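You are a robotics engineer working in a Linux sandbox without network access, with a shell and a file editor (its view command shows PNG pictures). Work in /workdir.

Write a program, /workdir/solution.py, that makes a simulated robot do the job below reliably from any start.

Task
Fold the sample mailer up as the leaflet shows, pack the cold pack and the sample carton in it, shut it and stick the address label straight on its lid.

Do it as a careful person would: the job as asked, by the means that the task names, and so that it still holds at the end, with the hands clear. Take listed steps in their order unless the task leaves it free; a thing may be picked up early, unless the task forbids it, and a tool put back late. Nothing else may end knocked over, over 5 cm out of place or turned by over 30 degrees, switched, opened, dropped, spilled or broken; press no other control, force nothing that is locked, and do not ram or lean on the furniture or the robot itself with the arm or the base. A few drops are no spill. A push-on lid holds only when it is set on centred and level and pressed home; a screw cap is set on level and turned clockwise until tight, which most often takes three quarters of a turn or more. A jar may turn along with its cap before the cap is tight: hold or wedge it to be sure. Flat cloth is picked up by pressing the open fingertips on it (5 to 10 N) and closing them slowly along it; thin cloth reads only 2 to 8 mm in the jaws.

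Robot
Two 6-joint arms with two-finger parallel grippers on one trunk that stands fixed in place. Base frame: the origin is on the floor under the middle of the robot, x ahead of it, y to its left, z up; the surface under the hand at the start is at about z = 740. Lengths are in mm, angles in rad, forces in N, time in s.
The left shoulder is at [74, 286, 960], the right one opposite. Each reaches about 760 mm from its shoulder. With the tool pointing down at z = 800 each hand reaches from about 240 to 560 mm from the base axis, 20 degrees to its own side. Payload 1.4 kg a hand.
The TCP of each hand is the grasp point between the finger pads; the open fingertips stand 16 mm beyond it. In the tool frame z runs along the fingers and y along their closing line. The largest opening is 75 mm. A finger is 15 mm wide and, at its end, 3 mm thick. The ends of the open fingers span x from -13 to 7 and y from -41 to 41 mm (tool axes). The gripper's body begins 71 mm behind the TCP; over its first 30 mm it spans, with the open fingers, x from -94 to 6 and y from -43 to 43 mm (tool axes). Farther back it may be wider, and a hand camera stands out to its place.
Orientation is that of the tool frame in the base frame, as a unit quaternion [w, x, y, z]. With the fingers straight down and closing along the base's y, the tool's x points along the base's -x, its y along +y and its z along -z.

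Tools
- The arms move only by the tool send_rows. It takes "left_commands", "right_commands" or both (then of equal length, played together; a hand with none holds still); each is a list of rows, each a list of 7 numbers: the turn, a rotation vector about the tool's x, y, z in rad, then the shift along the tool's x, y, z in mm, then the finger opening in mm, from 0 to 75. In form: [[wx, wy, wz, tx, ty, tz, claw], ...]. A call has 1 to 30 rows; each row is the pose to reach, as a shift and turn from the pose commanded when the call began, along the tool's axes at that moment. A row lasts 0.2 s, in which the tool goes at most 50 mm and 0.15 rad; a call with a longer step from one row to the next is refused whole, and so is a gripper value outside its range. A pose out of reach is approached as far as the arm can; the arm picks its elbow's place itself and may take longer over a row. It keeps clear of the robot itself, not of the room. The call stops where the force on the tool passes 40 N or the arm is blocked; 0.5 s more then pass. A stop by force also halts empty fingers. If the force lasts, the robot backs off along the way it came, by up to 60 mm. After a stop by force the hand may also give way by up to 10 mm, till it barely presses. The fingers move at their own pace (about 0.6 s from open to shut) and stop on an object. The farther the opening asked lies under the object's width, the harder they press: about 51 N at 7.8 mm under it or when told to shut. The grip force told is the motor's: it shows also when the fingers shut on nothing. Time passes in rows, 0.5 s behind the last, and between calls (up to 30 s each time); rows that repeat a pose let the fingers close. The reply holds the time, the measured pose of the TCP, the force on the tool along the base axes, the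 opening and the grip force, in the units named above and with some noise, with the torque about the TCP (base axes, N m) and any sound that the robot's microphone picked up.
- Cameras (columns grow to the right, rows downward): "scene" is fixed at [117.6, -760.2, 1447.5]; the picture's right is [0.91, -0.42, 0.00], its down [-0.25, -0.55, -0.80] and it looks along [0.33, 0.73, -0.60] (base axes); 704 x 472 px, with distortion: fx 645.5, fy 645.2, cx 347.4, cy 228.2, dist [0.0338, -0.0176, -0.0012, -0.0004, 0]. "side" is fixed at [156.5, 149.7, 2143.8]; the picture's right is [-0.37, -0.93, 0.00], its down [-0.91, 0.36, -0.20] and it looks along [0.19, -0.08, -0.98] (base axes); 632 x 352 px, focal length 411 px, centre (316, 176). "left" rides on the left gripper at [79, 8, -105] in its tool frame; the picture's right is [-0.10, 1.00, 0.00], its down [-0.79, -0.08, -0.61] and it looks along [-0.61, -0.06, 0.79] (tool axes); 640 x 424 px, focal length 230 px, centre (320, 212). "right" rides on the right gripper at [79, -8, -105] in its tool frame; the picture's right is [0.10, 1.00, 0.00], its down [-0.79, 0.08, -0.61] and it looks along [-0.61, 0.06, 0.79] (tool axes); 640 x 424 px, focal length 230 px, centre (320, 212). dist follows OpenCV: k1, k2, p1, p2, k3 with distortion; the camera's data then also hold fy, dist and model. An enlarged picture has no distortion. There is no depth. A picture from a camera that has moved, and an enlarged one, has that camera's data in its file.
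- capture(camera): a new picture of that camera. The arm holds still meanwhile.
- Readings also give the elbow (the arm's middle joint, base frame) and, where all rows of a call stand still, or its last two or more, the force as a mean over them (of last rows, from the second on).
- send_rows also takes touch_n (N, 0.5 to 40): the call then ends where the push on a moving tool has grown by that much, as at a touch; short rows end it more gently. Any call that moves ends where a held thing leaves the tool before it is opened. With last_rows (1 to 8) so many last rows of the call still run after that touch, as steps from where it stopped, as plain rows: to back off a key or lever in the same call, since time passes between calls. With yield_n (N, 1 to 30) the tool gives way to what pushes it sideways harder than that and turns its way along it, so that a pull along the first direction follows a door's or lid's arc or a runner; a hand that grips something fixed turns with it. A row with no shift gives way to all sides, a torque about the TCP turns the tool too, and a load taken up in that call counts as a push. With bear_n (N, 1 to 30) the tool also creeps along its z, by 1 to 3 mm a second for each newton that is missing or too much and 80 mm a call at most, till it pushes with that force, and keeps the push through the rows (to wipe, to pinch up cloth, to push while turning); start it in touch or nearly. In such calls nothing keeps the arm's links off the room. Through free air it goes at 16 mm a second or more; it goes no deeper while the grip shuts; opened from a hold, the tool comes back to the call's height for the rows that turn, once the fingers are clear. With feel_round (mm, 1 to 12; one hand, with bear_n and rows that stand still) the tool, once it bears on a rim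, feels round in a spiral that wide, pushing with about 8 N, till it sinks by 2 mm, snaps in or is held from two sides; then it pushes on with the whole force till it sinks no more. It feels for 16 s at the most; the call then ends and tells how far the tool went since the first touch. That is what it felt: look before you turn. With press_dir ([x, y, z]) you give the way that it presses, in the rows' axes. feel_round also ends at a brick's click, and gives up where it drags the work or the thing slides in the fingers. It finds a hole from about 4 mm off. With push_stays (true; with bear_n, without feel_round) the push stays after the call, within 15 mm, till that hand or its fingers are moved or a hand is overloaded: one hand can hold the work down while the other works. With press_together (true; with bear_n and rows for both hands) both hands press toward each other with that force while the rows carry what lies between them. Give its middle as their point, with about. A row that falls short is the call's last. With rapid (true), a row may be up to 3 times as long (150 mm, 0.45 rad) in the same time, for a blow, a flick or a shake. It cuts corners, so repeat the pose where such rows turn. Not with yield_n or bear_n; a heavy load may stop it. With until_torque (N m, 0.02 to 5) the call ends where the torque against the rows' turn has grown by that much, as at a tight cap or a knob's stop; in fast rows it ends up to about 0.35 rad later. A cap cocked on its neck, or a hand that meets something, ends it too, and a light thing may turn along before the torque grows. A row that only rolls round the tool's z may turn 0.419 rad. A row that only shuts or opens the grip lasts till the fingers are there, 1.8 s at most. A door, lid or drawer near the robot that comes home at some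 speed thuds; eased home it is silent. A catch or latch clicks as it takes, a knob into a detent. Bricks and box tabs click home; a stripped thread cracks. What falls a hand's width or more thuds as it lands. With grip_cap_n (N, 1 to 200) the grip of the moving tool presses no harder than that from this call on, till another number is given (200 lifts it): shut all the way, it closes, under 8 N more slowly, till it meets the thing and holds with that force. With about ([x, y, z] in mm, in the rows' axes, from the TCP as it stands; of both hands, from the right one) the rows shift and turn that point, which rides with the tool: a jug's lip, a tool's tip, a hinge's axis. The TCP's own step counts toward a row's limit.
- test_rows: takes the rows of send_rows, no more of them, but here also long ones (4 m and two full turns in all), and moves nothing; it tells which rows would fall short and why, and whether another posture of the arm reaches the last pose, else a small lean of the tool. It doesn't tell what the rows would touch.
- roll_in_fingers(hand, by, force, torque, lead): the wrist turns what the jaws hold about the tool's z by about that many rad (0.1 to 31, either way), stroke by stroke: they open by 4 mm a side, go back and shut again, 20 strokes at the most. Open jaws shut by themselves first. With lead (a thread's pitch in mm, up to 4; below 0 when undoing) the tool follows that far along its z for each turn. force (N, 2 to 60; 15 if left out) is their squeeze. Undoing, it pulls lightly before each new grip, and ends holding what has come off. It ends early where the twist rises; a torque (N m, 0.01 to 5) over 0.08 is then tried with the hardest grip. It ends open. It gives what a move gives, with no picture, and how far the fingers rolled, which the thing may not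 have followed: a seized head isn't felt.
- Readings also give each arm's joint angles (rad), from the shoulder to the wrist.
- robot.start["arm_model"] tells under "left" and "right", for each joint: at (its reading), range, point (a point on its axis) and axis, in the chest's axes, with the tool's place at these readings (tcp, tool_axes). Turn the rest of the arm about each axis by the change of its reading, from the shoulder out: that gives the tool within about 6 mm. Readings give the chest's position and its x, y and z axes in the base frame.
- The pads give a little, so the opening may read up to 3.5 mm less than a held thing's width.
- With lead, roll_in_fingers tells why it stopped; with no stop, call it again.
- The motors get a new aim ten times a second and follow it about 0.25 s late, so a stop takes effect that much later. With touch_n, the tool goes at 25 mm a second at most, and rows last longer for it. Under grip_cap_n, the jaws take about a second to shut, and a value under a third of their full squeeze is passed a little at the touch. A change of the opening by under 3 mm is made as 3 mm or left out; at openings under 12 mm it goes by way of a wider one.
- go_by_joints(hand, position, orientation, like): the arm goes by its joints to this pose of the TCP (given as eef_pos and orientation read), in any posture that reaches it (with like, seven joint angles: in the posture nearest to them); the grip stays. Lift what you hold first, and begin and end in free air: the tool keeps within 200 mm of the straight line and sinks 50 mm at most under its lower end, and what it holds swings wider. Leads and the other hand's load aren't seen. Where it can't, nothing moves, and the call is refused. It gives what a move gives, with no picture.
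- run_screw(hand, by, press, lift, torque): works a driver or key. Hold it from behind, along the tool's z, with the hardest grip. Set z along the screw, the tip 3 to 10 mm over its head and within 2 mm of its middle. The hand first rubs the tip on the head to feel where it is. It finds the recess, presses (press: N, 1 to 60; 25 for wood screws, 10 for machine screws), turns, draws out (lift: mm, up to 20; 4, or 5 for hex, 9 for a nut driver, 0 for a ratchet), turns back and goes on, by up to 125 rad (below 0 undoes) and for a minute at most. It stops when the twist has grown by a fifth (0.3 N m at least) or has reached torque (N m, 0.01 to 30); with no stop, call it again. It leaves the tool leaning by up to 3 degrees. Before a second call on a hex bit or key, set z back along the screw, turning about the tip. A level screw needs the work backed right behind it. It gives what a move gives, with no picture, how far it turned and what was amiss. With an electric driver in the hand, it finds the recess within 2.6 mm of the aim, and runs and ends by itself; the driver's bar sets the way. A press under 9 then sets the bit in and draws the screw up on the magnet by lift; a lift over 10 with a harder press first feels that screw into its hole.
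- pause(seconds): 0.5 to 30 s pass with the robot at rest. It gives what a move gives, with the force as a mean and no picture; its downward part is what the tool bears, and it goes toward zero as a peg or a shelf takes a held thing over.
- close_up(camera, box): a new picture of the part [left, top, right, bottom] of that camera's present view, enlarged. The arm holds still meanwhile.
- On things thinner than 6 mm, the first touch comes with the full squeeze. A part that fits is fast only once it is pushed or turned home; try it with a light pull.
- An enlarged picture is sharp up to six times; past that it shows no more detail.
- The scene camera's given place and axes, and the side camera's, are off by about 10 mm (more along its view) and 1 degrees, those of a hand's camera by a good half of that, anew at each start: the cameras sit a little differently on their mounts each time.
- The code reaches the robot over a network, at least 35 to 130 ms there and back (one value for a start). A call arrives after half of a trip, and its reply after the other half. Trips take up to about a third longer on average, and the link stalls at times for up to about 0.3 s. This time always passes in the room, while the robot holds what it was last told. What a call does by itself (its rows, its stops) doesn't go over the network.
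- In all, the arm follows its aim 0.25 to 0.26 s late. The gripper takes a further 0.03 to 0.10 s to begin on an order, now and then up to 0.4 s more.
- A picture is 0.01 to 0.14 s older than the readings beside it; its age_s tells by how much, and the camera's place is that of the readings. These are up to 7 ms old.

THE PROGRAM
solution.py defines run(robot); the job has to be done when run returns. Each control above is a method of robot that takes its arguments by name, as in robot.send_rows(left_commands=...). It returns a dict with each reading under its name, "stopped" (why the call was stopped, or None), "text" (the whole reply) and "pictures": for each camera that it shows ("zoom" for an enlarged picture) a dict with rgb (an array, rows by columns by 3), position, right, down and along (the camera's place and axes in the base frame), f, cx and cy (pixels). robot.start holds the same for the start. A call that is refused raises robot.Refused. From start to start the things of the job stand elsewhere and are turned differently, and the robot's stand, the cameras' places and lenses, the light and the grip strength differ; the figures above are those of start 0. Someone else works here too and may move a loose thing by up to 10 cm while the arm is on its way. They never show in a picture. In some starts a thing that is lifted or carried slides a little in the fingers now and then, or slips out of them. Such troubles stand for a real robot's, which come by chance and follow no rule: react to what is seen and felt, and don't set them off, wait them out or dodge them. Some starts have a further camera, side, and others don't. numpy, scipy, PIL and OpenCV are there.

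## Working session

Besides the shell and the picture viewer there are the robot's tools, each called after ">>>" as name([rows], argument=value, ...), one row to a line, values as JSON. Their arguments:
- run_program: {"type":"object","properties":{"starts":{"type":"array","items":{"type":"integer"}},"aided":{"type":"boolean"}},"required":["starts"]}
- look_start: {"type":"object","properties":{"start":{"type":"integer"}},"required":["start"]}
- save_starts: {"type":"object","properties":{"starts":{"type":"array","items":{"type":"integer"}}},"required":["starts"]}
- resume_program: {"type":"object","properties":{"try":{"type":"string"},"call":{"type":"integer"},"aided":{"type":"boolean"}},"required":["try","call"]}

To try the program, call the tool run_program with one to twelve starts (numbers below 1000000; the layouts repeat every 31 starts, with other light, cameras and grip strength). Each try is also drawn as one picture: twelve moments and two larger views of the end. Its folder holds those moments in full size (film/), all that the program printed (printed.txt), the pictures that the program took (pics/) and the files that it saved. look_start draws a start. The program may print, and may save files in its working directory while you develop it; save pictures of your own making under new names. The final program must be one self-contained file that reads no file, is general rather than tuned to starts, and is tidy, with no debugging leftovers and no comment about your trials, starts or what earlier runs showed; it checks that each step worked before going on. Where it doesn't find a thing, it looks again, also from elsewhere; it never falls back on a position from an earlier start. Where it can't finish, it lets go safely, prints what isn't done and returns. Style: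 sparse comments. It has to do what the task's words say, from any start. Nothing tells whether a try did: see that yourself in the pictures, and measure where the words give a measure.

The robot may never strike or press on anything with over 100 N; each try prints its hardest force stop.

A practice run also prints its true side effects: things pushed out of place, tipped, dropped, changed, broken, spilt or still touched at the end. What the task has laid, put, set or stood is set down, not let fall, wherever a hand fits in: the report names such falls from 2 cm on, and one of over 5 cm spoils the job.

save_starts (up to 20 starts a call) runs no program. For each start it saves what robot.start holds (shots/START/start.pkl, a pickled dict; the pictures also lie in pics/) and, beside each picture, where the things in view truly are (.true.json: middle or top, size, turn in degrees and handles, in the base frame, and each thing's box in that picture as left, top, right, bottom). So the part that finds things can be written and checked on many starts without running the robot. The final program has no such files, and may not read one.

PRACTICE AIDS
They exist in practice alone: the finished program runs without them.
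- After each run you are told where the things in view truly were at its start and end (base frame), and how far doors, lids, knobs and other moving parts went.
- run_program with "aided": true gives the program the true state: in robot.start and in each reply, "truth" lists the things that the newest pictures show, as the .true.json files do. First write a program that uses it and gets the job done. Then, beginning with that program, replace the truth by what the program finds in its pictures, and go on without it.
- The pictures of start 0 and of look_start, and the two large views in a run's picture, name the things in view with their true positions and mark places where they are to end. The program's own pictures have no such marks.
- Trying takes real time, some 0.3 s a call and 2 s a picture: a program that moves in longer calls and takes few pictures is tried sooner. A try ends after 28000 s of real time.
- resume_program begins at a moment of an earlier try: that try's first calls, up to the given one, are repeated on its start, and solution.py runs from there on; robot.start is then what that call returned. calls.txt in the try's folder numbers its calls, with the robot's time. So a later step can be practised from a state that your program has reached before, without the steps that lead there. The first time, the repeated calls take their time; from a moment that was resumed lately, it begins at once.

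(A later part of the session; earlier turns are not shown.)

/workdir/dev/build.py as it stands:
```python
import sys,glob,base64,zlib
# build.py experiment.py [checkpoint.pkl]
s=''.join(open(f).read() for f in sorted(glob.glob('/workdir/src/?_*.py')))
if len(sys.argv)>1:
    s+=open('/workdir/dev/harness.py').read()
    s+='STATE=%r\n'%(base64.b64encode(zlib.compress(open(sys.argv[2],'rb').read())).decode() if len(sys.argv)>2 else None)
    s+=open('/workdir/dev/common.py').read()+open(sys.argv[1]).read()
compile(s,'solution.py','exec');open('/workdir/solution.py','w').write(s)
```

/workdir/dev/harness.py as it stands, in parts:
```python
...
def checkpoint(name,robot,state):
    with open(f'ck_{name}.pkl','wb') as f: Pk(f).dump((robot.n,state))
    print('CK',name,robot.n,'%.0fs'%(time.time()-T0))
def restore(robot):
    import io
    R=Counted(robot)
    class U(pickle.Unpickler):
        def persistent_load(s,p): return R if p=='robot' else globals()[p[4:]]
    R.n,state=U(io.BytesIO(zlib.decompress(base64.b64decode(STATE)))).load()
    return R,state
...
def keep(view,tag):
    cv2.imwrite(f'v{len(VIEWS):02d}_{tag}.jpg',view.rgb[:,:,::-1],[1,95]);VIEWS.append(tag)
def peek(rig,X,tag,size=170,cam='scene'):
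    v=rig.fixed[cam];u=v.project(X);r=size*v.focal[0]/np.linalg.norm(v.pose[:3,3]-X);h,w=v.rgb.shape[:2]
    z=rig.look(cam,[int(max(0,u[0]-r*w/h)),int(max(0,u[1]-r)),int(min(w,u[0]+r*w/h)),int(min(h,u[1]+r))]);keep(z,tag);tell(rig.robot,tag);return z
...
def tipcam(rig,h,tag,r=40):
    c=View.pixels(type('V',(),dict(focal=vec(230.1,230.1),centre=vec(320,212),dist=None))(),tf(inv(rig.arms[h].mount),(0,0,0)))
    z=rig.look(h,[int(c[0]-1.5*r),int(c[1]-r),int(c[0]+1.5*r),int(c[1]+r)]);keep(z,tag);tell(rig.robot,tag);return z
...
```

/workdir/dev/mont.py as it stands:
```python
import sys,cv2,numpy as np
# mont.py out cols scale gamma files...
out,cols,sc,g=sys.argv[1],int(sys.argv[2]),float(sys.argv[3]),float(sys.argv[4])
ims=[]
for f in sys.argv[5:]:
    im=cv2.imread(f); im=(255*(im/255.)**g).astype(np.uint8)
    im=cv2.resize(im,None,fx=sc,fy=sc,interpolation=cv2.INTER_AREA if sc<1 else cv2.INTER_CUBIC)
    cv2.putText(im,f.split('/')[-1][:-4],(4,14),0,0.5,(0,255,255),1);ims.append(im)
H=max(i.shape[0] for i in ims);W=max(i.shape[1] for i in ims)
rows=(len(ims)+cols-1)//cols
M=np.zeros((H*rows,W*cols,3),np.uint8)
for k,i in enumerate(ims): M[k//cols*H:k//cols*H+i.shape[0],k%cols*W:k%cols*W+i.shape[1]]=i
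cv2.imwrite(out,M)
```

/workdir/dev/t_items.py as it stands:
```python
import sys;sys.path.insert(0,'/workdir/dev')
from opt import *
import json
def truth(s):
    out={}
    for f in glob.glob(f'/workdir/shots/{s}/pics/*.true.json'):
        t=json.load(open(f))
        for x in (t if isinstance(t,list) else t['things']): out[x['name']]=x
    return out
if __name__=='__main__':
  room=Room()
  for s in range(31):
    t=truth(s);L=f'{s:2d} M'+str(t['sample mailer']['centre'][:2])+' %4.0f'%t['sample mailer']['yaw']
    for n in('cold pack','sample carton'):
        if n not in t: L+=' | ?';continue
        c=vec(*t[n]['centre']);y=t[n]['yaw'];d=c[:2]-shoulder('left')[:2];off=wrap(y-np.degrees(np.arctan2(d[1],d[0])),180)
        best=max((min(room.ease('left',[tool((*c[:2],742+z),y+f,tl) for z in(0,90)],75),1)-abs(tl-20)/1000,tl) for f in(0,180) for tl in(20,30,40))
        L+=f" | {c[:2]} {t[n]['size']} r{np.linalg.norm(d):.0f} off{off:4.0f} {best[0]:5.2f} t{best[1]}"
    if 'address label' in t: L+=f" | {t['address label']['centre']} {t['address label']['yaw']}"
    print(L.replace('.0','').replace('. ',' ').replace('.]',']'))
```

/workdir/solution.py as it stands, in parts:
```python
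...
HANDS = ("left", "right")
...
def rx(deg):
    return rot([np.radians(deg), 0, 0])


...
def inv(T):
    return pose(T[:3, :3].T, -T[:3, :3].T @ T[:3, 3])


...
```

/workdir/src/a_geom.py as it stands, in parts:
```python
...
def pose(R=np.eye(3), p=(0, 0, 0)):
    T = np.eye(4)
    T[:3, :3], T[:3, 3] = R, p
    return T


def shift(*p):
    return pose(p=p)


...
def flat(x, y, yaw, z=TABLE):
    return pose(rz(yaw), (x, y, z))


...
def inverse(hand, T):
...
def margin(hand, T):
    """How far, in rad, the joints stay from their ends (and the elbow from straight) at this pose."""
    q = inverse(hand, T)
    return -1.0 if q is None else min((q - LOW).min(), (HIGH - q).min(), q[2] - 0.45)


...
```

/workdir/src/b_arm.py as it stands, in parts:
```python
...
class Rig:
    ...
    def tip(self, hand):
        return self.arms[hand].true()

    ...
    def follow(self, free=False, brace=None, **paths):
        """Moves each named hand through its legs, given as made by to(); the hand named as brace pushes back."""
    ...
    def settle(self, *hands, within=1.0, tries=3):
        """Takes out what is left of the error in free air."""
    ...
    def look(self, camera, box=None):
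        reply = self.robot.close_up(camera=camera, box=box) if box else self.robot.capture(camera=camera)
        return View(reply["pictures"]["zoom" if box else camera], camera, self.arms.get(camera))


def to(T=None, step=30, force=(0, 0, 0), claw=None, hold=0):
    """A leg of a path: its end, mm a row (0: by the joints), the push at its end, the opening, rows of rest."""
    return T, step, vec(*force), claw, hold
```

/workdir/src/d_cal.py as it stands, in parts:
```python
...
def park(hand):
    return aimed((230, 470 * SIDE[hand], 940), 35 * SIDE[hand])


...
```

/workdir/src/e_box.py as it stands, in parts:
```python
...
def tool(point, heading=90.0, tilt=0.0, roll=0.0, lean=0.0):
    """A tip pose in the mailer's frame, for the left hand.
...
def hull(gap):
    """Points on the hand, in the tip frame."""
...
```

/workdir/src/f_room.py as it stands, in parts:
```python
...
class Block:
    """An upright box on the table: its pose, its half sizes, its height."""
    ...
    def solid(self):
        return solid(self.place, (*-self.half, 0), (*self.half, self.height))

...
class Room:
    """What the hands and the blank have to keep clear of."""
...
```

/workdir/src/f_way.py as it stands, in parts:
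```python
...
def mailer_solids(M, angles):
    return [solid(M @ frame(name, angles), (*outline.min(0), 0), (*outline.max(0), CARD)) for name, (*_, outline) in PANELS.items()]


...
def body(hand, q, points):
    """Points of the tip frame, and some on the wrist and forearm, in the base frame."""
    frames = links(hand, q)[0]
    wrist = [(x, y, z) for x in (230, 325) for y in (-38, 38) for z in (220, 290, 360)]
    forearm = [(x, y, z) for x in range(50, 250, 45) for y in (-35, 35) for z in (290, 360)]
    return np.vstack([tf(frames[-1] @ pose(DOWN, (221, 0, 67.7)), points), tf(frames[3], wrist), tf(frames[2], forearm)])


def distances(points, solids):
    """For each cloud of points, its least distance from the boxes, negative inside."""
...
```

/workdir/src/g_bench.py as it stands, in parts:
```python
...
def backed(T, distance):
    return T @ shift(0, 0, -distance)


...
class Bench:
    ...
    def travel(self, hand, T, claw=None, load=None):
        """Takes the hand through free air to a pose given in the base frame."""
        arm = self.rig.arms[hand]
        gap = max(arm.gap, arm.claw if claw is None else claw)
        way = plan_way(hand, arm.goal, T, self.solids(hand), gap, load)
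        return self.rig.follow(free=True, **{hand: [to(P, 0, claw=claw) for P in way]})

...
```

>>> resume_program(try="060_start16", call=376, aided=true)

```text
start 16: the program ran to its end; ended at 632 s after 37 calls; force stops 0; side effects: none; picture: runs/064_start16/film.png
truly, at the start (base frame, mm): sample mailer middle [441.0, 112.0, 741.0], turned -89.0 degrees; cold pack middle [543.0, 429.0, 749.0], turned 109.0 degrees; sample mailer inside top [445.0, 112.0, 743.0], turned -89.0 degrees; sample carton middle [361.0, 412.0, 749.0], turned 177.0 degrees; address label middle [485.0, -301.0, 816.0], turned -54.0 degrees; sample mailer right front ear middle [355.0, -1.0, 741.0], turned to -0.0 degrees (shut 90.0, open 0.0); sample mailer left front ear middle [349.0, 221.0, 741.0], turned to -0.0 degrees (shut 90.0, open 0.0); sample mailer left inner wall middle [437.0, 301.0, 741.0], turned to 0.0 degrees (shut 90.0, open 0.0); sample mailer left wall top middle [437.0, 267.0, 741.0], turned to 0.0 degrees (shut 90.0, open 0.0); sample mailer left outer wall middle [438.0, 232.0, 741.0], turned to -0.0 degrees (shut 90.0, open 0.0); sample mailer front wall middle [351.0, 110.0, 741.0], turned to 0.0 degrees (shut 90.0, open 0.0); sample mailer right wall top middle [445.0, -43.0, 741.0], turned to 0.0 degrees (shut 90.0, open 0.0); sample mailer right outer wall middle [444.0, -8.0, 741.0], turned to -0.0 degrees (shut 90.0, open 0.0); sample mailer right inner wall middle [446.0, -77.0, 741.0], turned to 0.0 degrees (shut 90.0, open 0.0); sample mailer left back ear middle [528.0, 225.0, 741.0], turned to 0.0 degrees (shut 90.0, open 0.0); sample mailer right back ear middle [533.0, 3.0, 741.0], turned to 0.0 degrees (shut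 90.0, open 0.0)
truly, at the end (base frame, mm): sample mailer middle [392.0, 91.0, 741.0], turned -89.0 degrees; address label middle [485.0, -301.0, 816.0], turned -54.0 degrees; sample mailer lid middle [392.0, 91.0, 802.0], turned to 91.1 degrees (shut 90.0, open 0.0); sample mailer right wall top middle [394.0, 6.0, 804.0], turned to 93.7 degrees (shut 90.0, open 0.0); sample mailer left wall top middle [390.0, 176.0, 805.0], turned to 89.6 degrees (shut 90.0, open 0.0); sample mailer front wall middle [333.0, 90.0, 773.0], turned to 89.3 degrees (shut 90.0, open 0.0); sample mailer tuck flap middle [336.0, 90.0, 772.0], turned to 88.5 degrees (shut 90.0, open 0.0); sample mailer left lid wing middle [391.0, 163.0, 780.0], turned to 103.2 degrees (shut 90.0, open 0.0); sample mailer left inner wall middle [390.0, 173.0, 774.0], turned to 89.7 degrees (shut 90.0, open 0.0); sample mailer right outer wall middle [394.0, 3.0, 773.0], turned to 89.6 degrees (shut 90.0, open 0.0); sample mailer right lid wing middle [394.0, 15.0, 779.0], turned to 93.2 degrees (shut 90.0, open 0.0); sample mailer left outer wall middle [390.0, 180.0, 773.0], turned to 89.6 degrees (shut 90.0, open 0.0); sample mailer right inner wall middle [394.0, 10.0, 773.0], turned to 85.7 degrees (shut 90.0, open 0.0); sample mailer left back ear middle [422.0, 177.0, 771.0], turned to 89.5 degrees (shut 90.0, open 0.0); sample mailer back wall middle [451.0, 92.0, 773.0], turned to 91.1 degrees (shut 90.0, open 0.0); label feeder middle [534.0, -265.0, 777.0], turned -54.0 degrees
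truly, parts that move: sample mailer right front ear turns from 90 (shut) to 0 (open) degrees: -0 at the start, -0 to -0 on the way, -0 at the end; sample mailer left front ear turns from 90 (shut) to 0 (open) degrees: -0 at the start, -0 to 89.5 on the way, 89.5 at the end; sample mailer left inner wall turns from 90 (shut) to 0 (open) degrees: 0 at the start, 0 to 89.7 on the way, 89.7 at the end; sample mailer left wall top turns from 90 (shut) to 0 (open) degrees: 0 at the start, 0 to 89.6 on the way, 89.6 at the end; sample mailer left outer wall turns from 90 (shut) to 0 (open) degrees: -0 at the start, -0 to 89.6 on the way, 89.6 at the end; sample mailer front wall turns from 90 (shut) to 0 (open) degrees: 0 at the start, 0 to 89.5 on the way, 89.3 at the end; sample mailer right wall top turns from 90 (shut) to 0 (open) degrees: 0 at the start, 0 to 93.7 on the way, 93.7 at the end; sample mailer right outer wall turns from 90 (shut) to 0 (open) degrees: -0 at the start, -0 to 90.4 on the way, 89.6 at the end
   right goal [-86. -25.  66.] is [-85.9 -26.5  63.1] F [-0.3  1.5 12.9] gap 0.0
  LID=70 TK=80 left goal [-22. -72. 100.] is [-23.6 -73.   97.9] F [ 0.2 -0.2  2.3] gap 74.5
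  restLID=36 TK=80 left goal [-22.  -34.8 147.2] is [-20.  -36.9 148.1] F [-1.4 -1.5 -0.3] gap 74.5
  overLID=42 TK=80 left goal [-23.8 -26.7 128.4] is [-25.  -28.3 126.9] F [1.  2.9 0.1] gap 74.9
  onLID=46 TK=80 left goal [-22.8 -29.9 118.9] is [-23.6 -30.7 119.9] F [1.9 2.2 0.7] gap 68.6
  pinchLID=50 TK=115 left goal [-21.2 -12.3 112.4] is [-25.1 -18.2 112.2] F [-0.6 -2.9  1.1] gap 37.8
49.59201572286947 76.98002595152272
stopped: stopped in row 9 (left hand): the held thing left the tool; the commanded pose is now the measured one
  inLID=66 TK=115 left goal [-26.1 -31.6  90.7] is [-26.1 -31.6  90.7] F [-0.  -1.4  2.3] gap 32.8
lid ([392.0, 91.0, 741.0], -89.0, 0) FW=90 LFE=90 LBE=90 LO=90 LT=90 LI=90 RO=90 RT=94 RI=86 LID=66 LW=103 RW=93 TK=115
67.20069698677422 82.05982425105306
  openLID=65 TK=104 left goal [-21.4 -52.7  91.2] is [-22.5 -45.5  92.3] F [-0.8  0.4  1.8] gap 70.2
  downLID=91 TK=90 left goal [-22.  -60.6  65.9] is [-24.3 -57.   61.5] F [-1.1 -0.2  5.6] gap 74.9
  letLID=91 TK=89 left goal [-22.  -60.6  95.9] is [-17.6 -55.6 100.5] F [-0.6 -0.3 -1.4] gap 74.9
let ([392.0, 91.0, 741.0], -89.0, 0) FW=89 BW=91 LFE=90 LO=90 LT=90 LI=90 RO=90 RT=94 RI=86 LID=91 LW=103 RW=93 TK=89
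  LID=91 TK=88 left goal [-22. -42.  66.] is [-19.1 -47.5  61.1] F [ 0.2 -0.3 14.9] gap 0.0
  LID=91 TK=88 left goal [-22. -42.  66.] is [-20.1 -49.   59.4] F [ 0.7 -0.9 23.3] gap 0.0
reloc  [-0.2  0. ] 0.1 FW=89 BW=91 LID=91 TK=88 LFE=90 LBE=90 LO=90 LT=90 LI=90 LW=103 RO=90 RT=94 RI=86 RW=93
shut ([392.0, 91.0, 741.0], -89.0, 0) FW=89 BW=91 LFE=90 LBE=90 LO=90 LT=90 LI=90 RO=90 RT=94 RI=86 LID=91 LW=103 RW=93 TK=88
CK shut 413 77s
```

```bash
cd /workdir && cat > dev/e38.py <<'E'
def run(robot):
    robot,(rig,b)=restore(robot)
    b.room=Room();b.room.blocks['feeder']=Block(flat(534,-265,-54),(58,70),78)
    L=b.off@flat(485,-301,-54,816)
    b.travel('left',park('left'))
    peek(rig,L[:3,3],'label',70);peek(rig,L[:3,3],'label',90,'side')
    for T in(tool((0,-40,70),90,25),tool((0,-80,-5),90,70)):
        b.travel('right',L@T,60);rig.settle('right');keep(rig.look('right'),'hand');print(robot.last.get('label feeder'),robot.last.get('address label'))
E
python3 dev/build.py dev/e38.py runs/064_start16/ck_shut.pkl && python3 dev/dry.py
```

```text
dry run done; rows 37
```

>>> resume_program(try="064_start16", call=413, aided=true)

```text
start 16: the program ran to its end; ended at 651 s after 13 calls; force stops 0; side effects: none; picture: runs/065_start16/film.png
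truly, at the start (base frame, mm): sample mailer middle [441.0, 112.0, 741.0], turned -89.0 degrees; cold pack middle [543.0, 429.0, 749.0], turned 109.0 degrees; sample mailer inside top [445.0, 112.0, 743.0], turned -89.0 degrees; sample carton middle [361.0, 412.0, 749.0], turned 177.0 degrees; address label middle [485.0, -301.0, 816.0], turned -54.0 degrees; sample mailer right front ear middle [355.0, -1.0, 741.0], turned to -0.0 degrees (shut 90.0, open 0.0); sample mailer left front ear middle [349.0, 221.0, 741.0], turned to -0.0 degrees (shut 90.0, open 0.0); sample mailer left inner wall middle [437.0, 301.0, 741.0], turned to 0.0 degrees (shut 90.0, open 0.0); sample mailer left wall top middle [437.0, 267.0, 741.0], turned to 0.0 degrees (shut 90.0, open 0.0); sample mailer left outer wall middle [438.0, 232.0, 741.0], turned to -0.0 degrees (shut 90.0, open 0.0); sample mailer front wall middle [351.0, 110.0, 741.0], turned to 0.0 degrees (shut 90.0, open 0.0); sample mailer right wall top middle [445.0, -43.0, 741.0], turned to 0.0 degrees (shut 90.0, open 0.0); sample mailer right outer wall middle [444.0, -8.0, 741.0], turned to -0.0 degrees (shut 90.0, open 0.0); sample mailer right inner wall middle [446.0, -77.0, 741.0], turned to 0.0 degrees (shut 90.0, open 0.0); sample mailer left back ear middle [528.0, 225.0, 741.0], turned to 0.0 degrees (shut 90.0, open 0.0); sample mailer right back ear middle [533.0, 3.0, 741.0], turned to 0.0 degrees (shut 90.0, open 0.0)
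truly, at the end (base frame, mm): sample mailer middle [392.0, 91.0, 741.0], turned -89.0 degrees; cold pack middle [394.0, 57.0, 752.0], turned -177.0 degrees; sample mailer inside top [396.0, 91.0, 743.0], turned -89.0 degrees; sample carton middle [397.0, 120.0, 752.0], turned -178.0 degrees; address label middle [485.0, -301.0, 816.0], turned -54.0 degrees; label feeder middle [534.0, -265.0, 777.0], turned -54.0 degrees; sample mailer right outer wall middle [394.0, 3.0, 773.0], turned to 89.6 degrees (shut 90.0, open 0.0); sample mailer right wall top middle [394.0, 6.0, 804.0], turned to 93.7 degrees (shut 90.0, open 0.0); sample mailer right inner wall middle [394.0, 10.0, 773.0], turned to 85.7 degrees (shut 90.0, open 0.0); sample mailer left wall top middle [390.0, 176.0, 805.0], turned to 89.6 degrees (shut 90.0, open 0.0); sample mailer right lid wing middle [394.0, 15.0, 779.0], turned to 93.2 degrees (shut 90.0, open 0.0); sample mailer left outer wall middle [390.0, 180.0, 773.0], turned to 89.6 degrees (shut 90.0, open 0.0); sample mailer left inner wall middle [390.0, 173.0, 774.0], turned to 89.7 degrees (shut 90.0, open 0.0); sample mailer left lid wing middle [391.0, 163.0, 780.0], turned to 103.2 degrees (shut 90.0, open 0.0); sample mailer front wall middle [333.0, 90.0, 773.0], turned to 89.3 degrees (shut 90.0, open 0.0); sample mailer tuck flap middle [336.0, 90.0, 772.0], turned to 88.5 degrees (shut 90.0, open 0.0)
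truly, parts that move: sample mailer right front ear turns from 90 (shut) to 0 (open) degrees: -0 at the start, -0 to -0 on the way, -0 at the end; sample mailer left front ear turns from 90 (shut) to 0 (open) degrees: -0 at the start, -0 to 89.5 on the way, 89.5 at the end; sample mailer left inner wall turns from 90 (shut) to 0 (open) degrees: 0 at the start, 0 to 89.7 on the way, 89.7 at the end; sample mailer left wall top turns from 90 (shut) to 0 (open) degrees: 0 at the start, 0 to 89.6 on the way, 89.6 at the end; sample mailer left outer wall turns from 90 (shut) to 0 (open) degrees: -0 at the start, -0 to 89.6 on the way, 89.6 at the end; sample mailer front wall turns from 90 (shut) to 0 (open) degrees: 0 at the start, 0 to 89.5 on the way, 89.3 at the end; sample mailer right wall top turns from 90 (shut) to 0 (open) degrees: 0 at the start, 0 to 93.7 on the way, 93.7 at the end; sample mailer right outer wall turns from 90 (shut) to 0 (open) degrees: -0 at the start, -0 to 90.4 on the way, 89.6 at the end
label ([392.0, 91.0, 741.0], -89.0, 0) FW=89 BW=91 LT=90 LI=90 RO=90 RT=94 RI=86 LID=91 LW=103 RW=93 TK=88
label ([392.0, 91.0, 741.0], -89.0, 0) FW=89 BW=91 LT=90 LI=90 RO=90 RT=94 RI=86 LID=91 LW=103 RW=93 TK=88
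{'name': 'label feeder', 'centre': [534.0, -265.0, 777.0], 'size': [120.0, 118.0, 75.0], 'yaw': -54.0, 'tilt': 0, 'foot_top_z': [740.0, 815.0]} {'name': 'address label', 'centre': [485.0, -301.0, 816.0], 'size': [90.0, 44.0, 0.0], 'yaw': -54.0, 'tilt': 0, 'foot_top_z': [815.0, 816.0]}
{'name': 'label feeder', 'centre': [534.0, -265.0, 777.0], 'size': [120.0, 118.0, 75.0], 'yaw': -54.0, 'tilt': 0, 'foot_top_z': [740.0, 815.0]} {'name': 'address label', 'centre': [485.0, -301.0, 816.0], 'size': [90.0, 44.0, 0.0], 'yaw': -54.0, 'tilt': 0, 'foot_top_z': [815.0, 816.0]}
```

```bash
cd /workdir && python3 dev/mont.py /tmp/m.png 2 0.95 0.7 runs/065_start16/v0*.jpg
```

```text
(no output)
```

View /tmp/m.png

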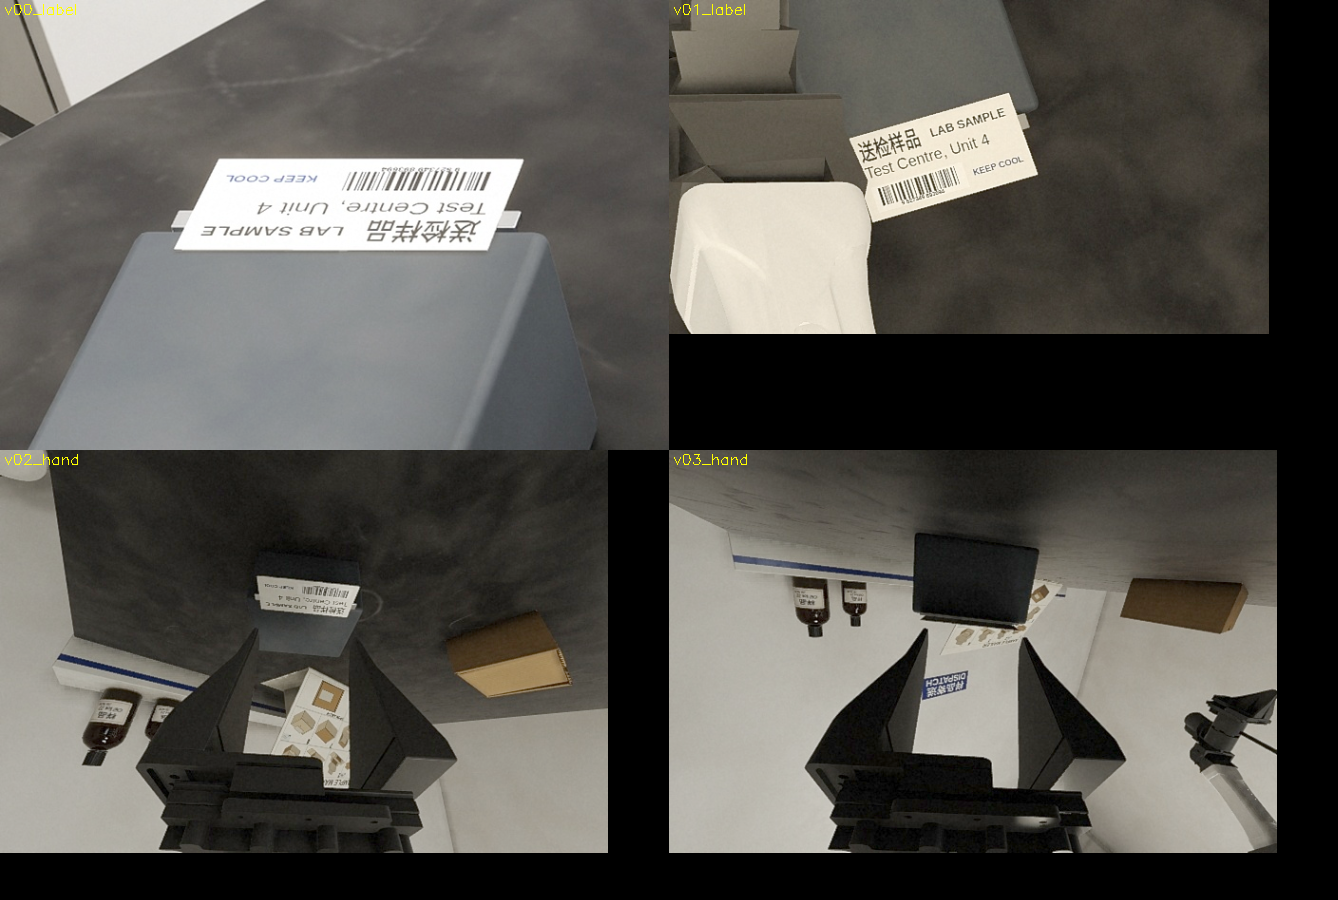

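```bash
cd /workdir && cat > /tmp/s2.py <<'E'
import sys;sys.path.insert(0,'/workdir/dev')
from t_items import *
SHUT={'front':90,'back':90,'lid':90,'tuck':90,**{h+' '+k:90 for h in HANDS for k in('front ear','back ear','outer','top','inner','wing')}}
def score(T,solids,gap=20):
    m=margin('right',T)
    if m<0: return m-1
    H=hull(gap);return min(m/.25,distances(body('right',inverse('right',T),H[H[:,2]<-40]),solids)/18,1)
def G(head,el,roll):
    x=np.interp(head,(0,60,120,180),(-32,0,0,32));return tool((x,-11,0),head,90-el,roll)
for X0,Y0,yaw in((392,90,-90),(440,60,-90),(440,0,-90),(420,60,-60),(420,60,-45)):
    M=flat(X0,Y0,yaw);S=[BEAM,TABLETOP]+mailer_solids(M,SHUT);print(X0,Y0,yaw)
    for el in(15,30,45):
        print('  el',el,' '.join(f"{h}/{r}:{score(M@shift(15,0,70)@G(h,el,r),S):.1f}" for h in(60,90,120,150,180) for r in(90,-90)))
for s in range(31):
    t=truth(s)['address label'];L=flat(*t['centre'][:2],t['yaw'],816);S=[BEAM,TABLETOP,solid(L,(-60,2,-76),(60,120,0))]
    print(s,t['centre'][:2],t['yaw'],' | '.join(' '.join(f"{h}{'+' if r>0 else '-'}" for h in(30,60,90,120,150,180) for r in(90,-90) if min(score(P,S) for P in(L@G(h,el,r),backed(L@G(h,el,r),30)))>.6) for el in(10,25,40)))
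E
python3 /tmp/s2.py
```

```text
392 90 -90
  el 15 60/90:-2.0 60/-90:-1.4 90/90:-0.8 90/-90:-1.0 120/90:-0.8 120/-90:-0.3 150/90:-0.4 150/-90:-0.0 180/90:0.3 180/-90:0.5
  el 30 60/90:-2.0 60/-90:-1.8 90/90:0.6 90/-90:-1.3 120/90:0.5 120/-90:0.5 150/90:0.5 150/-90:0.5 180/90:-1.2 180/-90:0.8
  el 45 60/90:-2.0 60/-90:-2.0 90/90:1.0 90/-90:-1.4 120/90:1.0 120/-90:1.0 150/90:1.0 150/-90:1.0 180/90:-1.3 180/-90:1.0
440 60 -90
  el 15 60/90:-2.0 60/-90:-1.8 90/90:0.2 90/-90:0.2 120/90:-0.3 120/-90:-0.1 150/90:-0.0 150/-90:-0.0 180/90:-1.1 180/-90:0.5
  el 30 60/90:0.4 60/-90:-2.0 90/90:0.6 90/-90:-1.1 120/90:0.5 120/-90:0.5 150/90:0.5 150/-90:0.5 180/90:-1.3 180/-90:0.8
  el 45 60/90:0.6 60/-90:-2.0 90/90:1.0 90/-90:-1.2 120/90:1.0 120/-90:1.0 150/90:1.0 150/-90:1.0 180/90:-1.4 180/-90:1.0
440 0 -90
  el 15 60/90:-0.0 60/-90:-2.1 90/90:0.2 90/-90:0.2 120/90:-0.3 120/-90:-1.0 150/90:-1.0 150/-90:-0.0 180/90:-1.3 180/-90:0.5
  el 30 60/90:0.5 60/-90:-2.0 90/90:0.6 90/-90:-1.0 120/90:0.5 120/-90:0.5 150/90:0.5 150/-90:0.5 180/90:-1.6 180/-90:0.8
  el 45 60/90:1.0 60/-90:-1.9 90/90:1.0 90/-90:-1.1 120/90:1.0 120/-90:1.0 150/90:0.6 150/-90:1.0 180/90:-1.6 180/-90:1.0
420 60 -60
  el 15 60/90:-0.0 60/-90:-0.0 90/90:-0.2 90/-90:0.2 120/90:-0.0 120/-90:-0.1 150/90:-1.0 150/-90:-0.0 180/90:-1.4 180/-90:-2.0
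  el 30 60/90:0.5 60/-90:-1.2 90/90:0.6 90/-90:0.6 120/90:0.5 120/-90:0.5 150/90:-1.3 150/-90:0.5 180/90:-1.8 180/-90:-2.0
  el 45 60/90:1.0 60/-90:-1.3 90/90:1.0 90/-90:1.0 120/90:1.0 120/-90:1.0 150/90:-1.4 150/-90:1.0 180/90:-1.9 180/-90:-1.1
420 60 -45
  el 15 60/90:-0.0 60/-90:-0.1 90/90:-0.0 90/-90:0.2 120/90:-0.0 120/-90:-0.1 150/90:-1.7 150/-90:-0.0 180/90:-2.0 180/-90:-2.0
  el 30 60/90:0.5 60/-90:0.5 90/90:0.6 90/-90:0.6 120/90:0.4 120/-90:0.5 150/90:-1.8 150/-90:0.5 180/90:-2.0 180/-90:-2.0
  el 45 60/90:1.0 60/-90:0.3 90/90:1.0 90/-90:1.0 120/90:0.0 120/-90:1.0 150/90:-1.8 150/-90:1.0 180/90:-1.6 180/-90:-2.0
0 [537.0, -322.0] -70.0 30+ 120- | 30+ 60+ 60- 90+ 90- 120- | 30+ 60+ 60- 90+ 90- 120-
1 [543.0, -312.0] -119.0 60+ 90+ 150- | 60+ 90+ 90- 120+ 120- 150- 180- | 60+ 90+ 120+ 120- 150- 180-
2 [457.0, -328.0] -52.0 90- | 30+ 60- 90- 120- | 30+ 30- 60+ 60- 90- 120-
3 [432.0, -361.0] -118.0 60+ 150- | 60+ 90+ 150- 180- | 30+ 60+ 90+ 90- 120+ 120- 150- 180-
4 [655.0, -391.0] -56.0 30+ 30- 60+ 60- 90+ 90- | 30+ 30- 60+ 60- 90- | 30+ 30- 60+ 60- 90-
5 [537.0, -177.0] -89.0 60+ 150- | 60+ 90+ 90- 120+ 120- 150- | 30+ 60+ 90+ 90- 120+ 120- 150-
6 [641.0, -278.0] -96.0 60+ 60- 90+ 120- 150- | 60+ 90+ 90- 120+ 120- 150- | 60+ 90+ 90- 120+ 120- 150-
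7 [425.0, -259.0] -57.0  | 30+ 90- 120- | 30+ 60+ 60- 90- 120- 150-
8 [413.0, -388.0] -55.0  | 60- 90- 120- | 30+ 60+ 60- 90- 120-
9 [582.0, -142.0] -130.0 90+ 120+ 180- | 90+ 120+ 120- 150+ 150- 180- | 90+ 120+ 150+ 150- 180-
10 [486.0, -392.0] -127.0 60+ 150- | 60+ 90+ 90- 120+ 120- 150- 180- | 60+ 90+ 120+ 120- 150- 180-
11 [531.0, -207.0] -60.0 30+ 120- | 30+ 60+ 60- 90+ 90- 120- | 30+ 60+ 60- 90+ 90- 120-
12 [513.0, -202.0] -122.0 90+ 180- | 60+ 90+ 120+ 120- 150+ 150- 180- | 60+ 90+ 120+ 120- 150+ 150- 180-
13 [547.0, -182.0] -103.0 60+ 90+ 150- | 60+ 90+ 90- 120+ 120- 150- 180- | 60+ 90+ 120+ 120- 150- 180-
14 [482.0, -318.0] -96.0  | 30+ 60+ 90+ 90- 120+ 120- 150- | 30+ 60+ 90+ 90- 120- 150-
15 [417.0, -281.0] -84.0 150- | 30+ 60+ 120- 150- | 30+ 60+ 90- 120- 150-
16 [485.0, -301.0] -54.0 90- | 30+ 30- 60+ 60- 90- 120- | 30+ 60+ 60- 90- 120-
17 [546.0, -391.0] -74.0 30+ 90- 120- | 30+ 60+ 60- 90+ 90- 120- | 30+ 60+ 60- 90- 120-
18 [495.0, -149.0] -103.0 90+ | 60+ 90+ 120+ 120- 150- 180- | 60+ 90+ 120+ 120- 150- 180-
19 [387.0, -309.0] -122.0 60+ 180- | 60+ 90+ 150- 180- | 30+ 60+ 90+ 150- 180-
20 [302.0, -342.0] -54.0  |  | 120-
21 [447.0, -219.0] -126.0 90+ 180- | 60+ 90+ 120+ 150- 180- | 60+ 90+ 120+ 120- 150+ 150- 180-
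22 [528.0, -309.0] -102.0 60+ 150- | 30+ 60+ 90+ 90- 120+ 120- 150- | 30+ 60+ 90+ 90- 120+ 120- 150-
23 [414.0, -316.0] -91.0 150- | 30+ 60+ 120- 150- | 30+ 60+ 120- 150-
24 [475.0, -290.0] -114.0 150- 180- | 60+ 90+ 90- 120- 150- 180- | 60+ 90+ 120+ 120- 150- 180-
25 [428.0, -335.0] -73.0 30+ | 30+ 90- 120- | 30+ 60+ 60- 90- 120- 150-
26 [448.0, -380.0] -95.0 120- | 30+ 60+ 90- 120- 150- | 30+ 60+ 90+ 90- 120- 150-
27 [557.0, -226.0] -106.0 60+ 90+ 150- | 60+ 90+ 90- 120+ 120- 150- 180- | 60+ 90+ 120+ 120- 150- 180-
28 [406.0, -326.0] -90.0 150- | 30+ 60+ 120- 150- | 30+ 60+ 120- 150-
29 [561.0, -289.0] -113.0 60+ 150- | 60+ 90+ 90- 120+ 120- 150- 180- | 60+ 90+ 120+ 120- 150- 180-
30 [487.0, -287.0] -110.0 60+ 150- | 60+ 90+ 90- 120+ 120- 150- 180- | 60+ 90+ 90- 120+ 120- 150- 180-
```

```bash
cd /workdir && cat > dev/e39.py <<'E'
def lab(b,tag):
    if globals().get('DRY'): return
    t=b.rig.robot.last.get('address label');print(tag,t and {k:t[k] for k in t if k not in('name','box')},'gap',b.rig.arms['right'].gap,b.rig.reply['right_gripper_force'])
def run(robot):
    robot,(rig,b)=restore(robot)
    b.room=Room();b.room.blocks['feeder']=Block(flat(534,-265,-54),(60,59),76)
    L=b.off@flat(485,-301,-54,816)
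    b.travel('left',park('left'))
    G=shift(0,-8,0)@pose(rx(-42))@tool((0,0,0),118,90,-90);P=L@G
    b.travel('right',backed(P,50),40);rig.follow(free=True,right=[to(P,8,hold=1)]);rig.settle('right',within=.6)
    peek(rig,L[:3,3],'open',50);tipcam(rig,'right','open',60);lab(b,'open')
    rig.follow(right=[to(claw=20,hold=1),to(claw=0,hold=4)]);peek(rig,L[:3,3],'shut',50);tipcam(rig,'right','shut',60);lab(b,'shut')
    rig.follow(right=[to(L@shift(0,-3,8)@G,3),to(L@shift(0,-10,25)@G,5),to(L@shift(0,-20,50)@G,8,hold=2)]);peek(rig,L[:3,3]+(0,0,30),'up',70);tipcam(rig,'right','up',60);lab(b,'up');print(inv(L)@rig.tip('right'))
    checkpoint('label',robot,(rig,b,G))
E
python3 dev/build.py dev/e39.py runs/064_start16/ck_shut.pkl && python3 dev/dry.py
```

```text
dry run done; rows 50
```

>>> resume_program(try="064_start16", call=413, aided=true)

```text
start 16: the program ran to its end; ended at 652 s after 14 calls; force stops 0; side effects: parcel label is still touched; picture: runs/066_start16/film.png
truly, at the start (base frame, mm): sample mailer middle [441.0, 112.0, 741.0], turned -89.0 degrees; cold pack middle [543.0, 429.0, 749.0], turned 109.0 degrees; sample mailer inside top [445.0, 112.0, 743.0], turned -89.0 degrees; sample carton middle [361.0, 412.0, 749.0], turned 177.0 degrees; address label middle [485.0, -301.0, 816.0], turned -54.0 degrees; sample mailer right front ear middle [355.0, -1.0, 741.0], turned to -0.0 degrees (shut 90.0, open 0.0); sample mailer left front ear middle [349.0, 221.0, 741.0], turned to -0.0 degrees (shut 90.0, open 0.0); sample mailer left inner wall middle [437.0, 301.0, 741.0], turned to 0.0 degrees (shut 90.0, open 0.0); sample mailer left wall top middle [437.0, 267.0, 741.0], turned to 0.0 degrees (shut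 90.0, open 0.0); sample mailer left outer wall middle [438.0, 232.0, 741.0], turned to -0.0 degrees (shut 90.0, open 0.0); sample mailer front wall middle [351.0, 110.0, 741.0], turned to 0.0 degrees (shut 90.0, open 0.0); sample mailer right wall top middle [445.0, -43.0, 741.0], turned to 0.0 degrees (shut 90.0, open 0.0); sample mailer right outer wall middle [444.0, -8.0, 741.0], turned to -0.0 degrees (shut 90.0, open 0.0); sample mailer right inner wall middle [446.0, -77.0, 741.0], turned to 0.0 degrees (shut 90.0, open 0.0); sample mailer left back ear middle [528.0, 225.0, 741.0], turned to 0.0 degrees (shut 90.0, open 0.0); sample mailer right back ear middle [533.0, 3.0, 741.0], turned to 0.0 degrees (shut 90.0, open 0.0)
truly, at the end (base frame, mm): address label middle [473.0, -309.0, 860.0], turned -54.0 degrees; label feeder middle [536.0, -262.0, 777.0], turned -54.0 degrees; sample mailer right wall top middle [394.0, 6.0, 804.0], turned to 93.7 degrees (shut 90.0, open 0.0); sample mailer right outer wall middle [394.0, 3.0, 773.0], turned to 89.6 degrees (shut 90.0, open 0.0); sample mailer right inner wall middle [394.0, 10.0, 773.0], turned to 85.7 degrees (shut 90.0, open 0.0); sample mailer left wall top middle [390.0, 176.0, 805.0], turned to 89.6 degrees (shut 90.0, open 0.0); sample mailer left outer wall middle [390.0, 180.0, 773.0], turned to 89.6 degrees (shut 90.0, open 0.0); sample mailer left lid wing middle [391.0, 163.0, 780.0], turned to 103.2 degrees (shut 90.0, open 0.0); sample mailer lid middle [392.0, 91.0, 802.0], turned to 91.1 degrees (shut 90.0, open 0.0); sample mailer back wall middle [451.0, 92.0, 773.0], turned to 91.1 degrees (shut 90.0, open 0.0); sample mailer front wall middle [333.0, 90.0, 773.0], turned to 89.3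 degrees (shut 90.0, open 0.0); sample mailer tuck flap middle [336.0, 90.0, 772.0], turned to 88.5 degrees (shut 90.0, open 0.0)
truly, parts that move: sample mailer right front ear turns from 90 (shut) to 0 (open) degrees: -0 at the start, -0 to -0 on the way, -0 at the end; sample mailer left front ear turns from 90 (shut) to 0 (open) degrees: -0 at the start, -0 to -0 on the way, -0 at the end; sample mailer left inner wall turns from 90 (shut) to 0 (open) degrees: 0 at the start, 0 to 89.7 on the way, 89.7 at the end; sample mailer left wall top turns from 90 (shut) to 0 (open) degrees: 0 at the start, 0 to 89.6 on the way, 89.6 at the end; sample mailer left outer wall turns from 90 (shut) to 0 (open) degrees: -0 at the start, -0 to 89.6 on the way, 89.6 at the end; sample mailer front wall turns from 90 (shut) to 0 (open) degrees: 0 at the start, 0 to 89.3 on the way, 89.3 at the end; sample mailer right wall top turns from 90 (shut) to 0 (open) degrees: 0 at the start, 0 to 93.7 on the way, 93.7 at the end; sample mailer right outer wall turns from 90 (shut) to 0 (open) degrees: -0 at the start, -0 to 89.6 on the way, 89.6 at the end
open  FW=89 BW=91 LO=90 LT=90 LI=90 RO=90 RT=94 RI=86 LID=91 LW=103 RW=93 TK=88
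open  FW=89 BW=91 LO=90 LT=90 LI=90 RO=90 RT=94 RI=86 LID=91 LW=103 RW=93 TK=88
open {'centre': [485.0, -301.0, 816.0], 'size': [90.0, 44.0, 0.0], 'yaw': -54.0, 'tilt': 0, 'foot_top_z': [815.0, 816.0]} gap 40.2 0.1
shut  FW=89 BW=91 LO=90 LT=90 LI=90 RO=90 RT=94 RI=86 LID=91 LW=103 RW=93 TK=88
shut  FW=89 BW=91 LO=90 LT=90 LI=90 RO=90 RT=94 RI=86 LID=91 LW=103 RW=93 TK=88
shut {'centre': [488.0, -298.0, 822.0], 'size': [90.0, 44.0, 0.0], 'yaw': -54.0, 'tilt': 3, 'foot_top_z': [821.0, 824.0]} gap 9.0 54.8
up  FW=89 BW=91 LO=90 LT=90 LI=90 RO=90 RT=94 RI=86 LID=91 LW=103 RW=93 TK=88
up  FW=89 BW=91 LO=90 LT=90 LI=90 RO=90 RT=94 RI=86 LID=91 LW=103 RW=93 TK=88
up {'centre': [473.0, -309.0, 860.0], 'size': [90.0, 44.0, 0.0], 'yaw': -54.0, 'tilt': 42, 'foot_top_z': [843.0, 877.0]} gap 0.0 52.1
[[ -0.9  -0.   -0.5   0.7]
 [ -0.4   0.7   0.7 -28.2]
 [  0.3   0.7  -0.6  52.7]
 [  0.    0.    0.    1. ]]
CK label 427 18s
```

```bash
cd /workdir && python3 dev/mont.py /tmp/m.png 2 0.7 0.7 runs/066_start16/v0*.jpg
```

```text
(no output)
```

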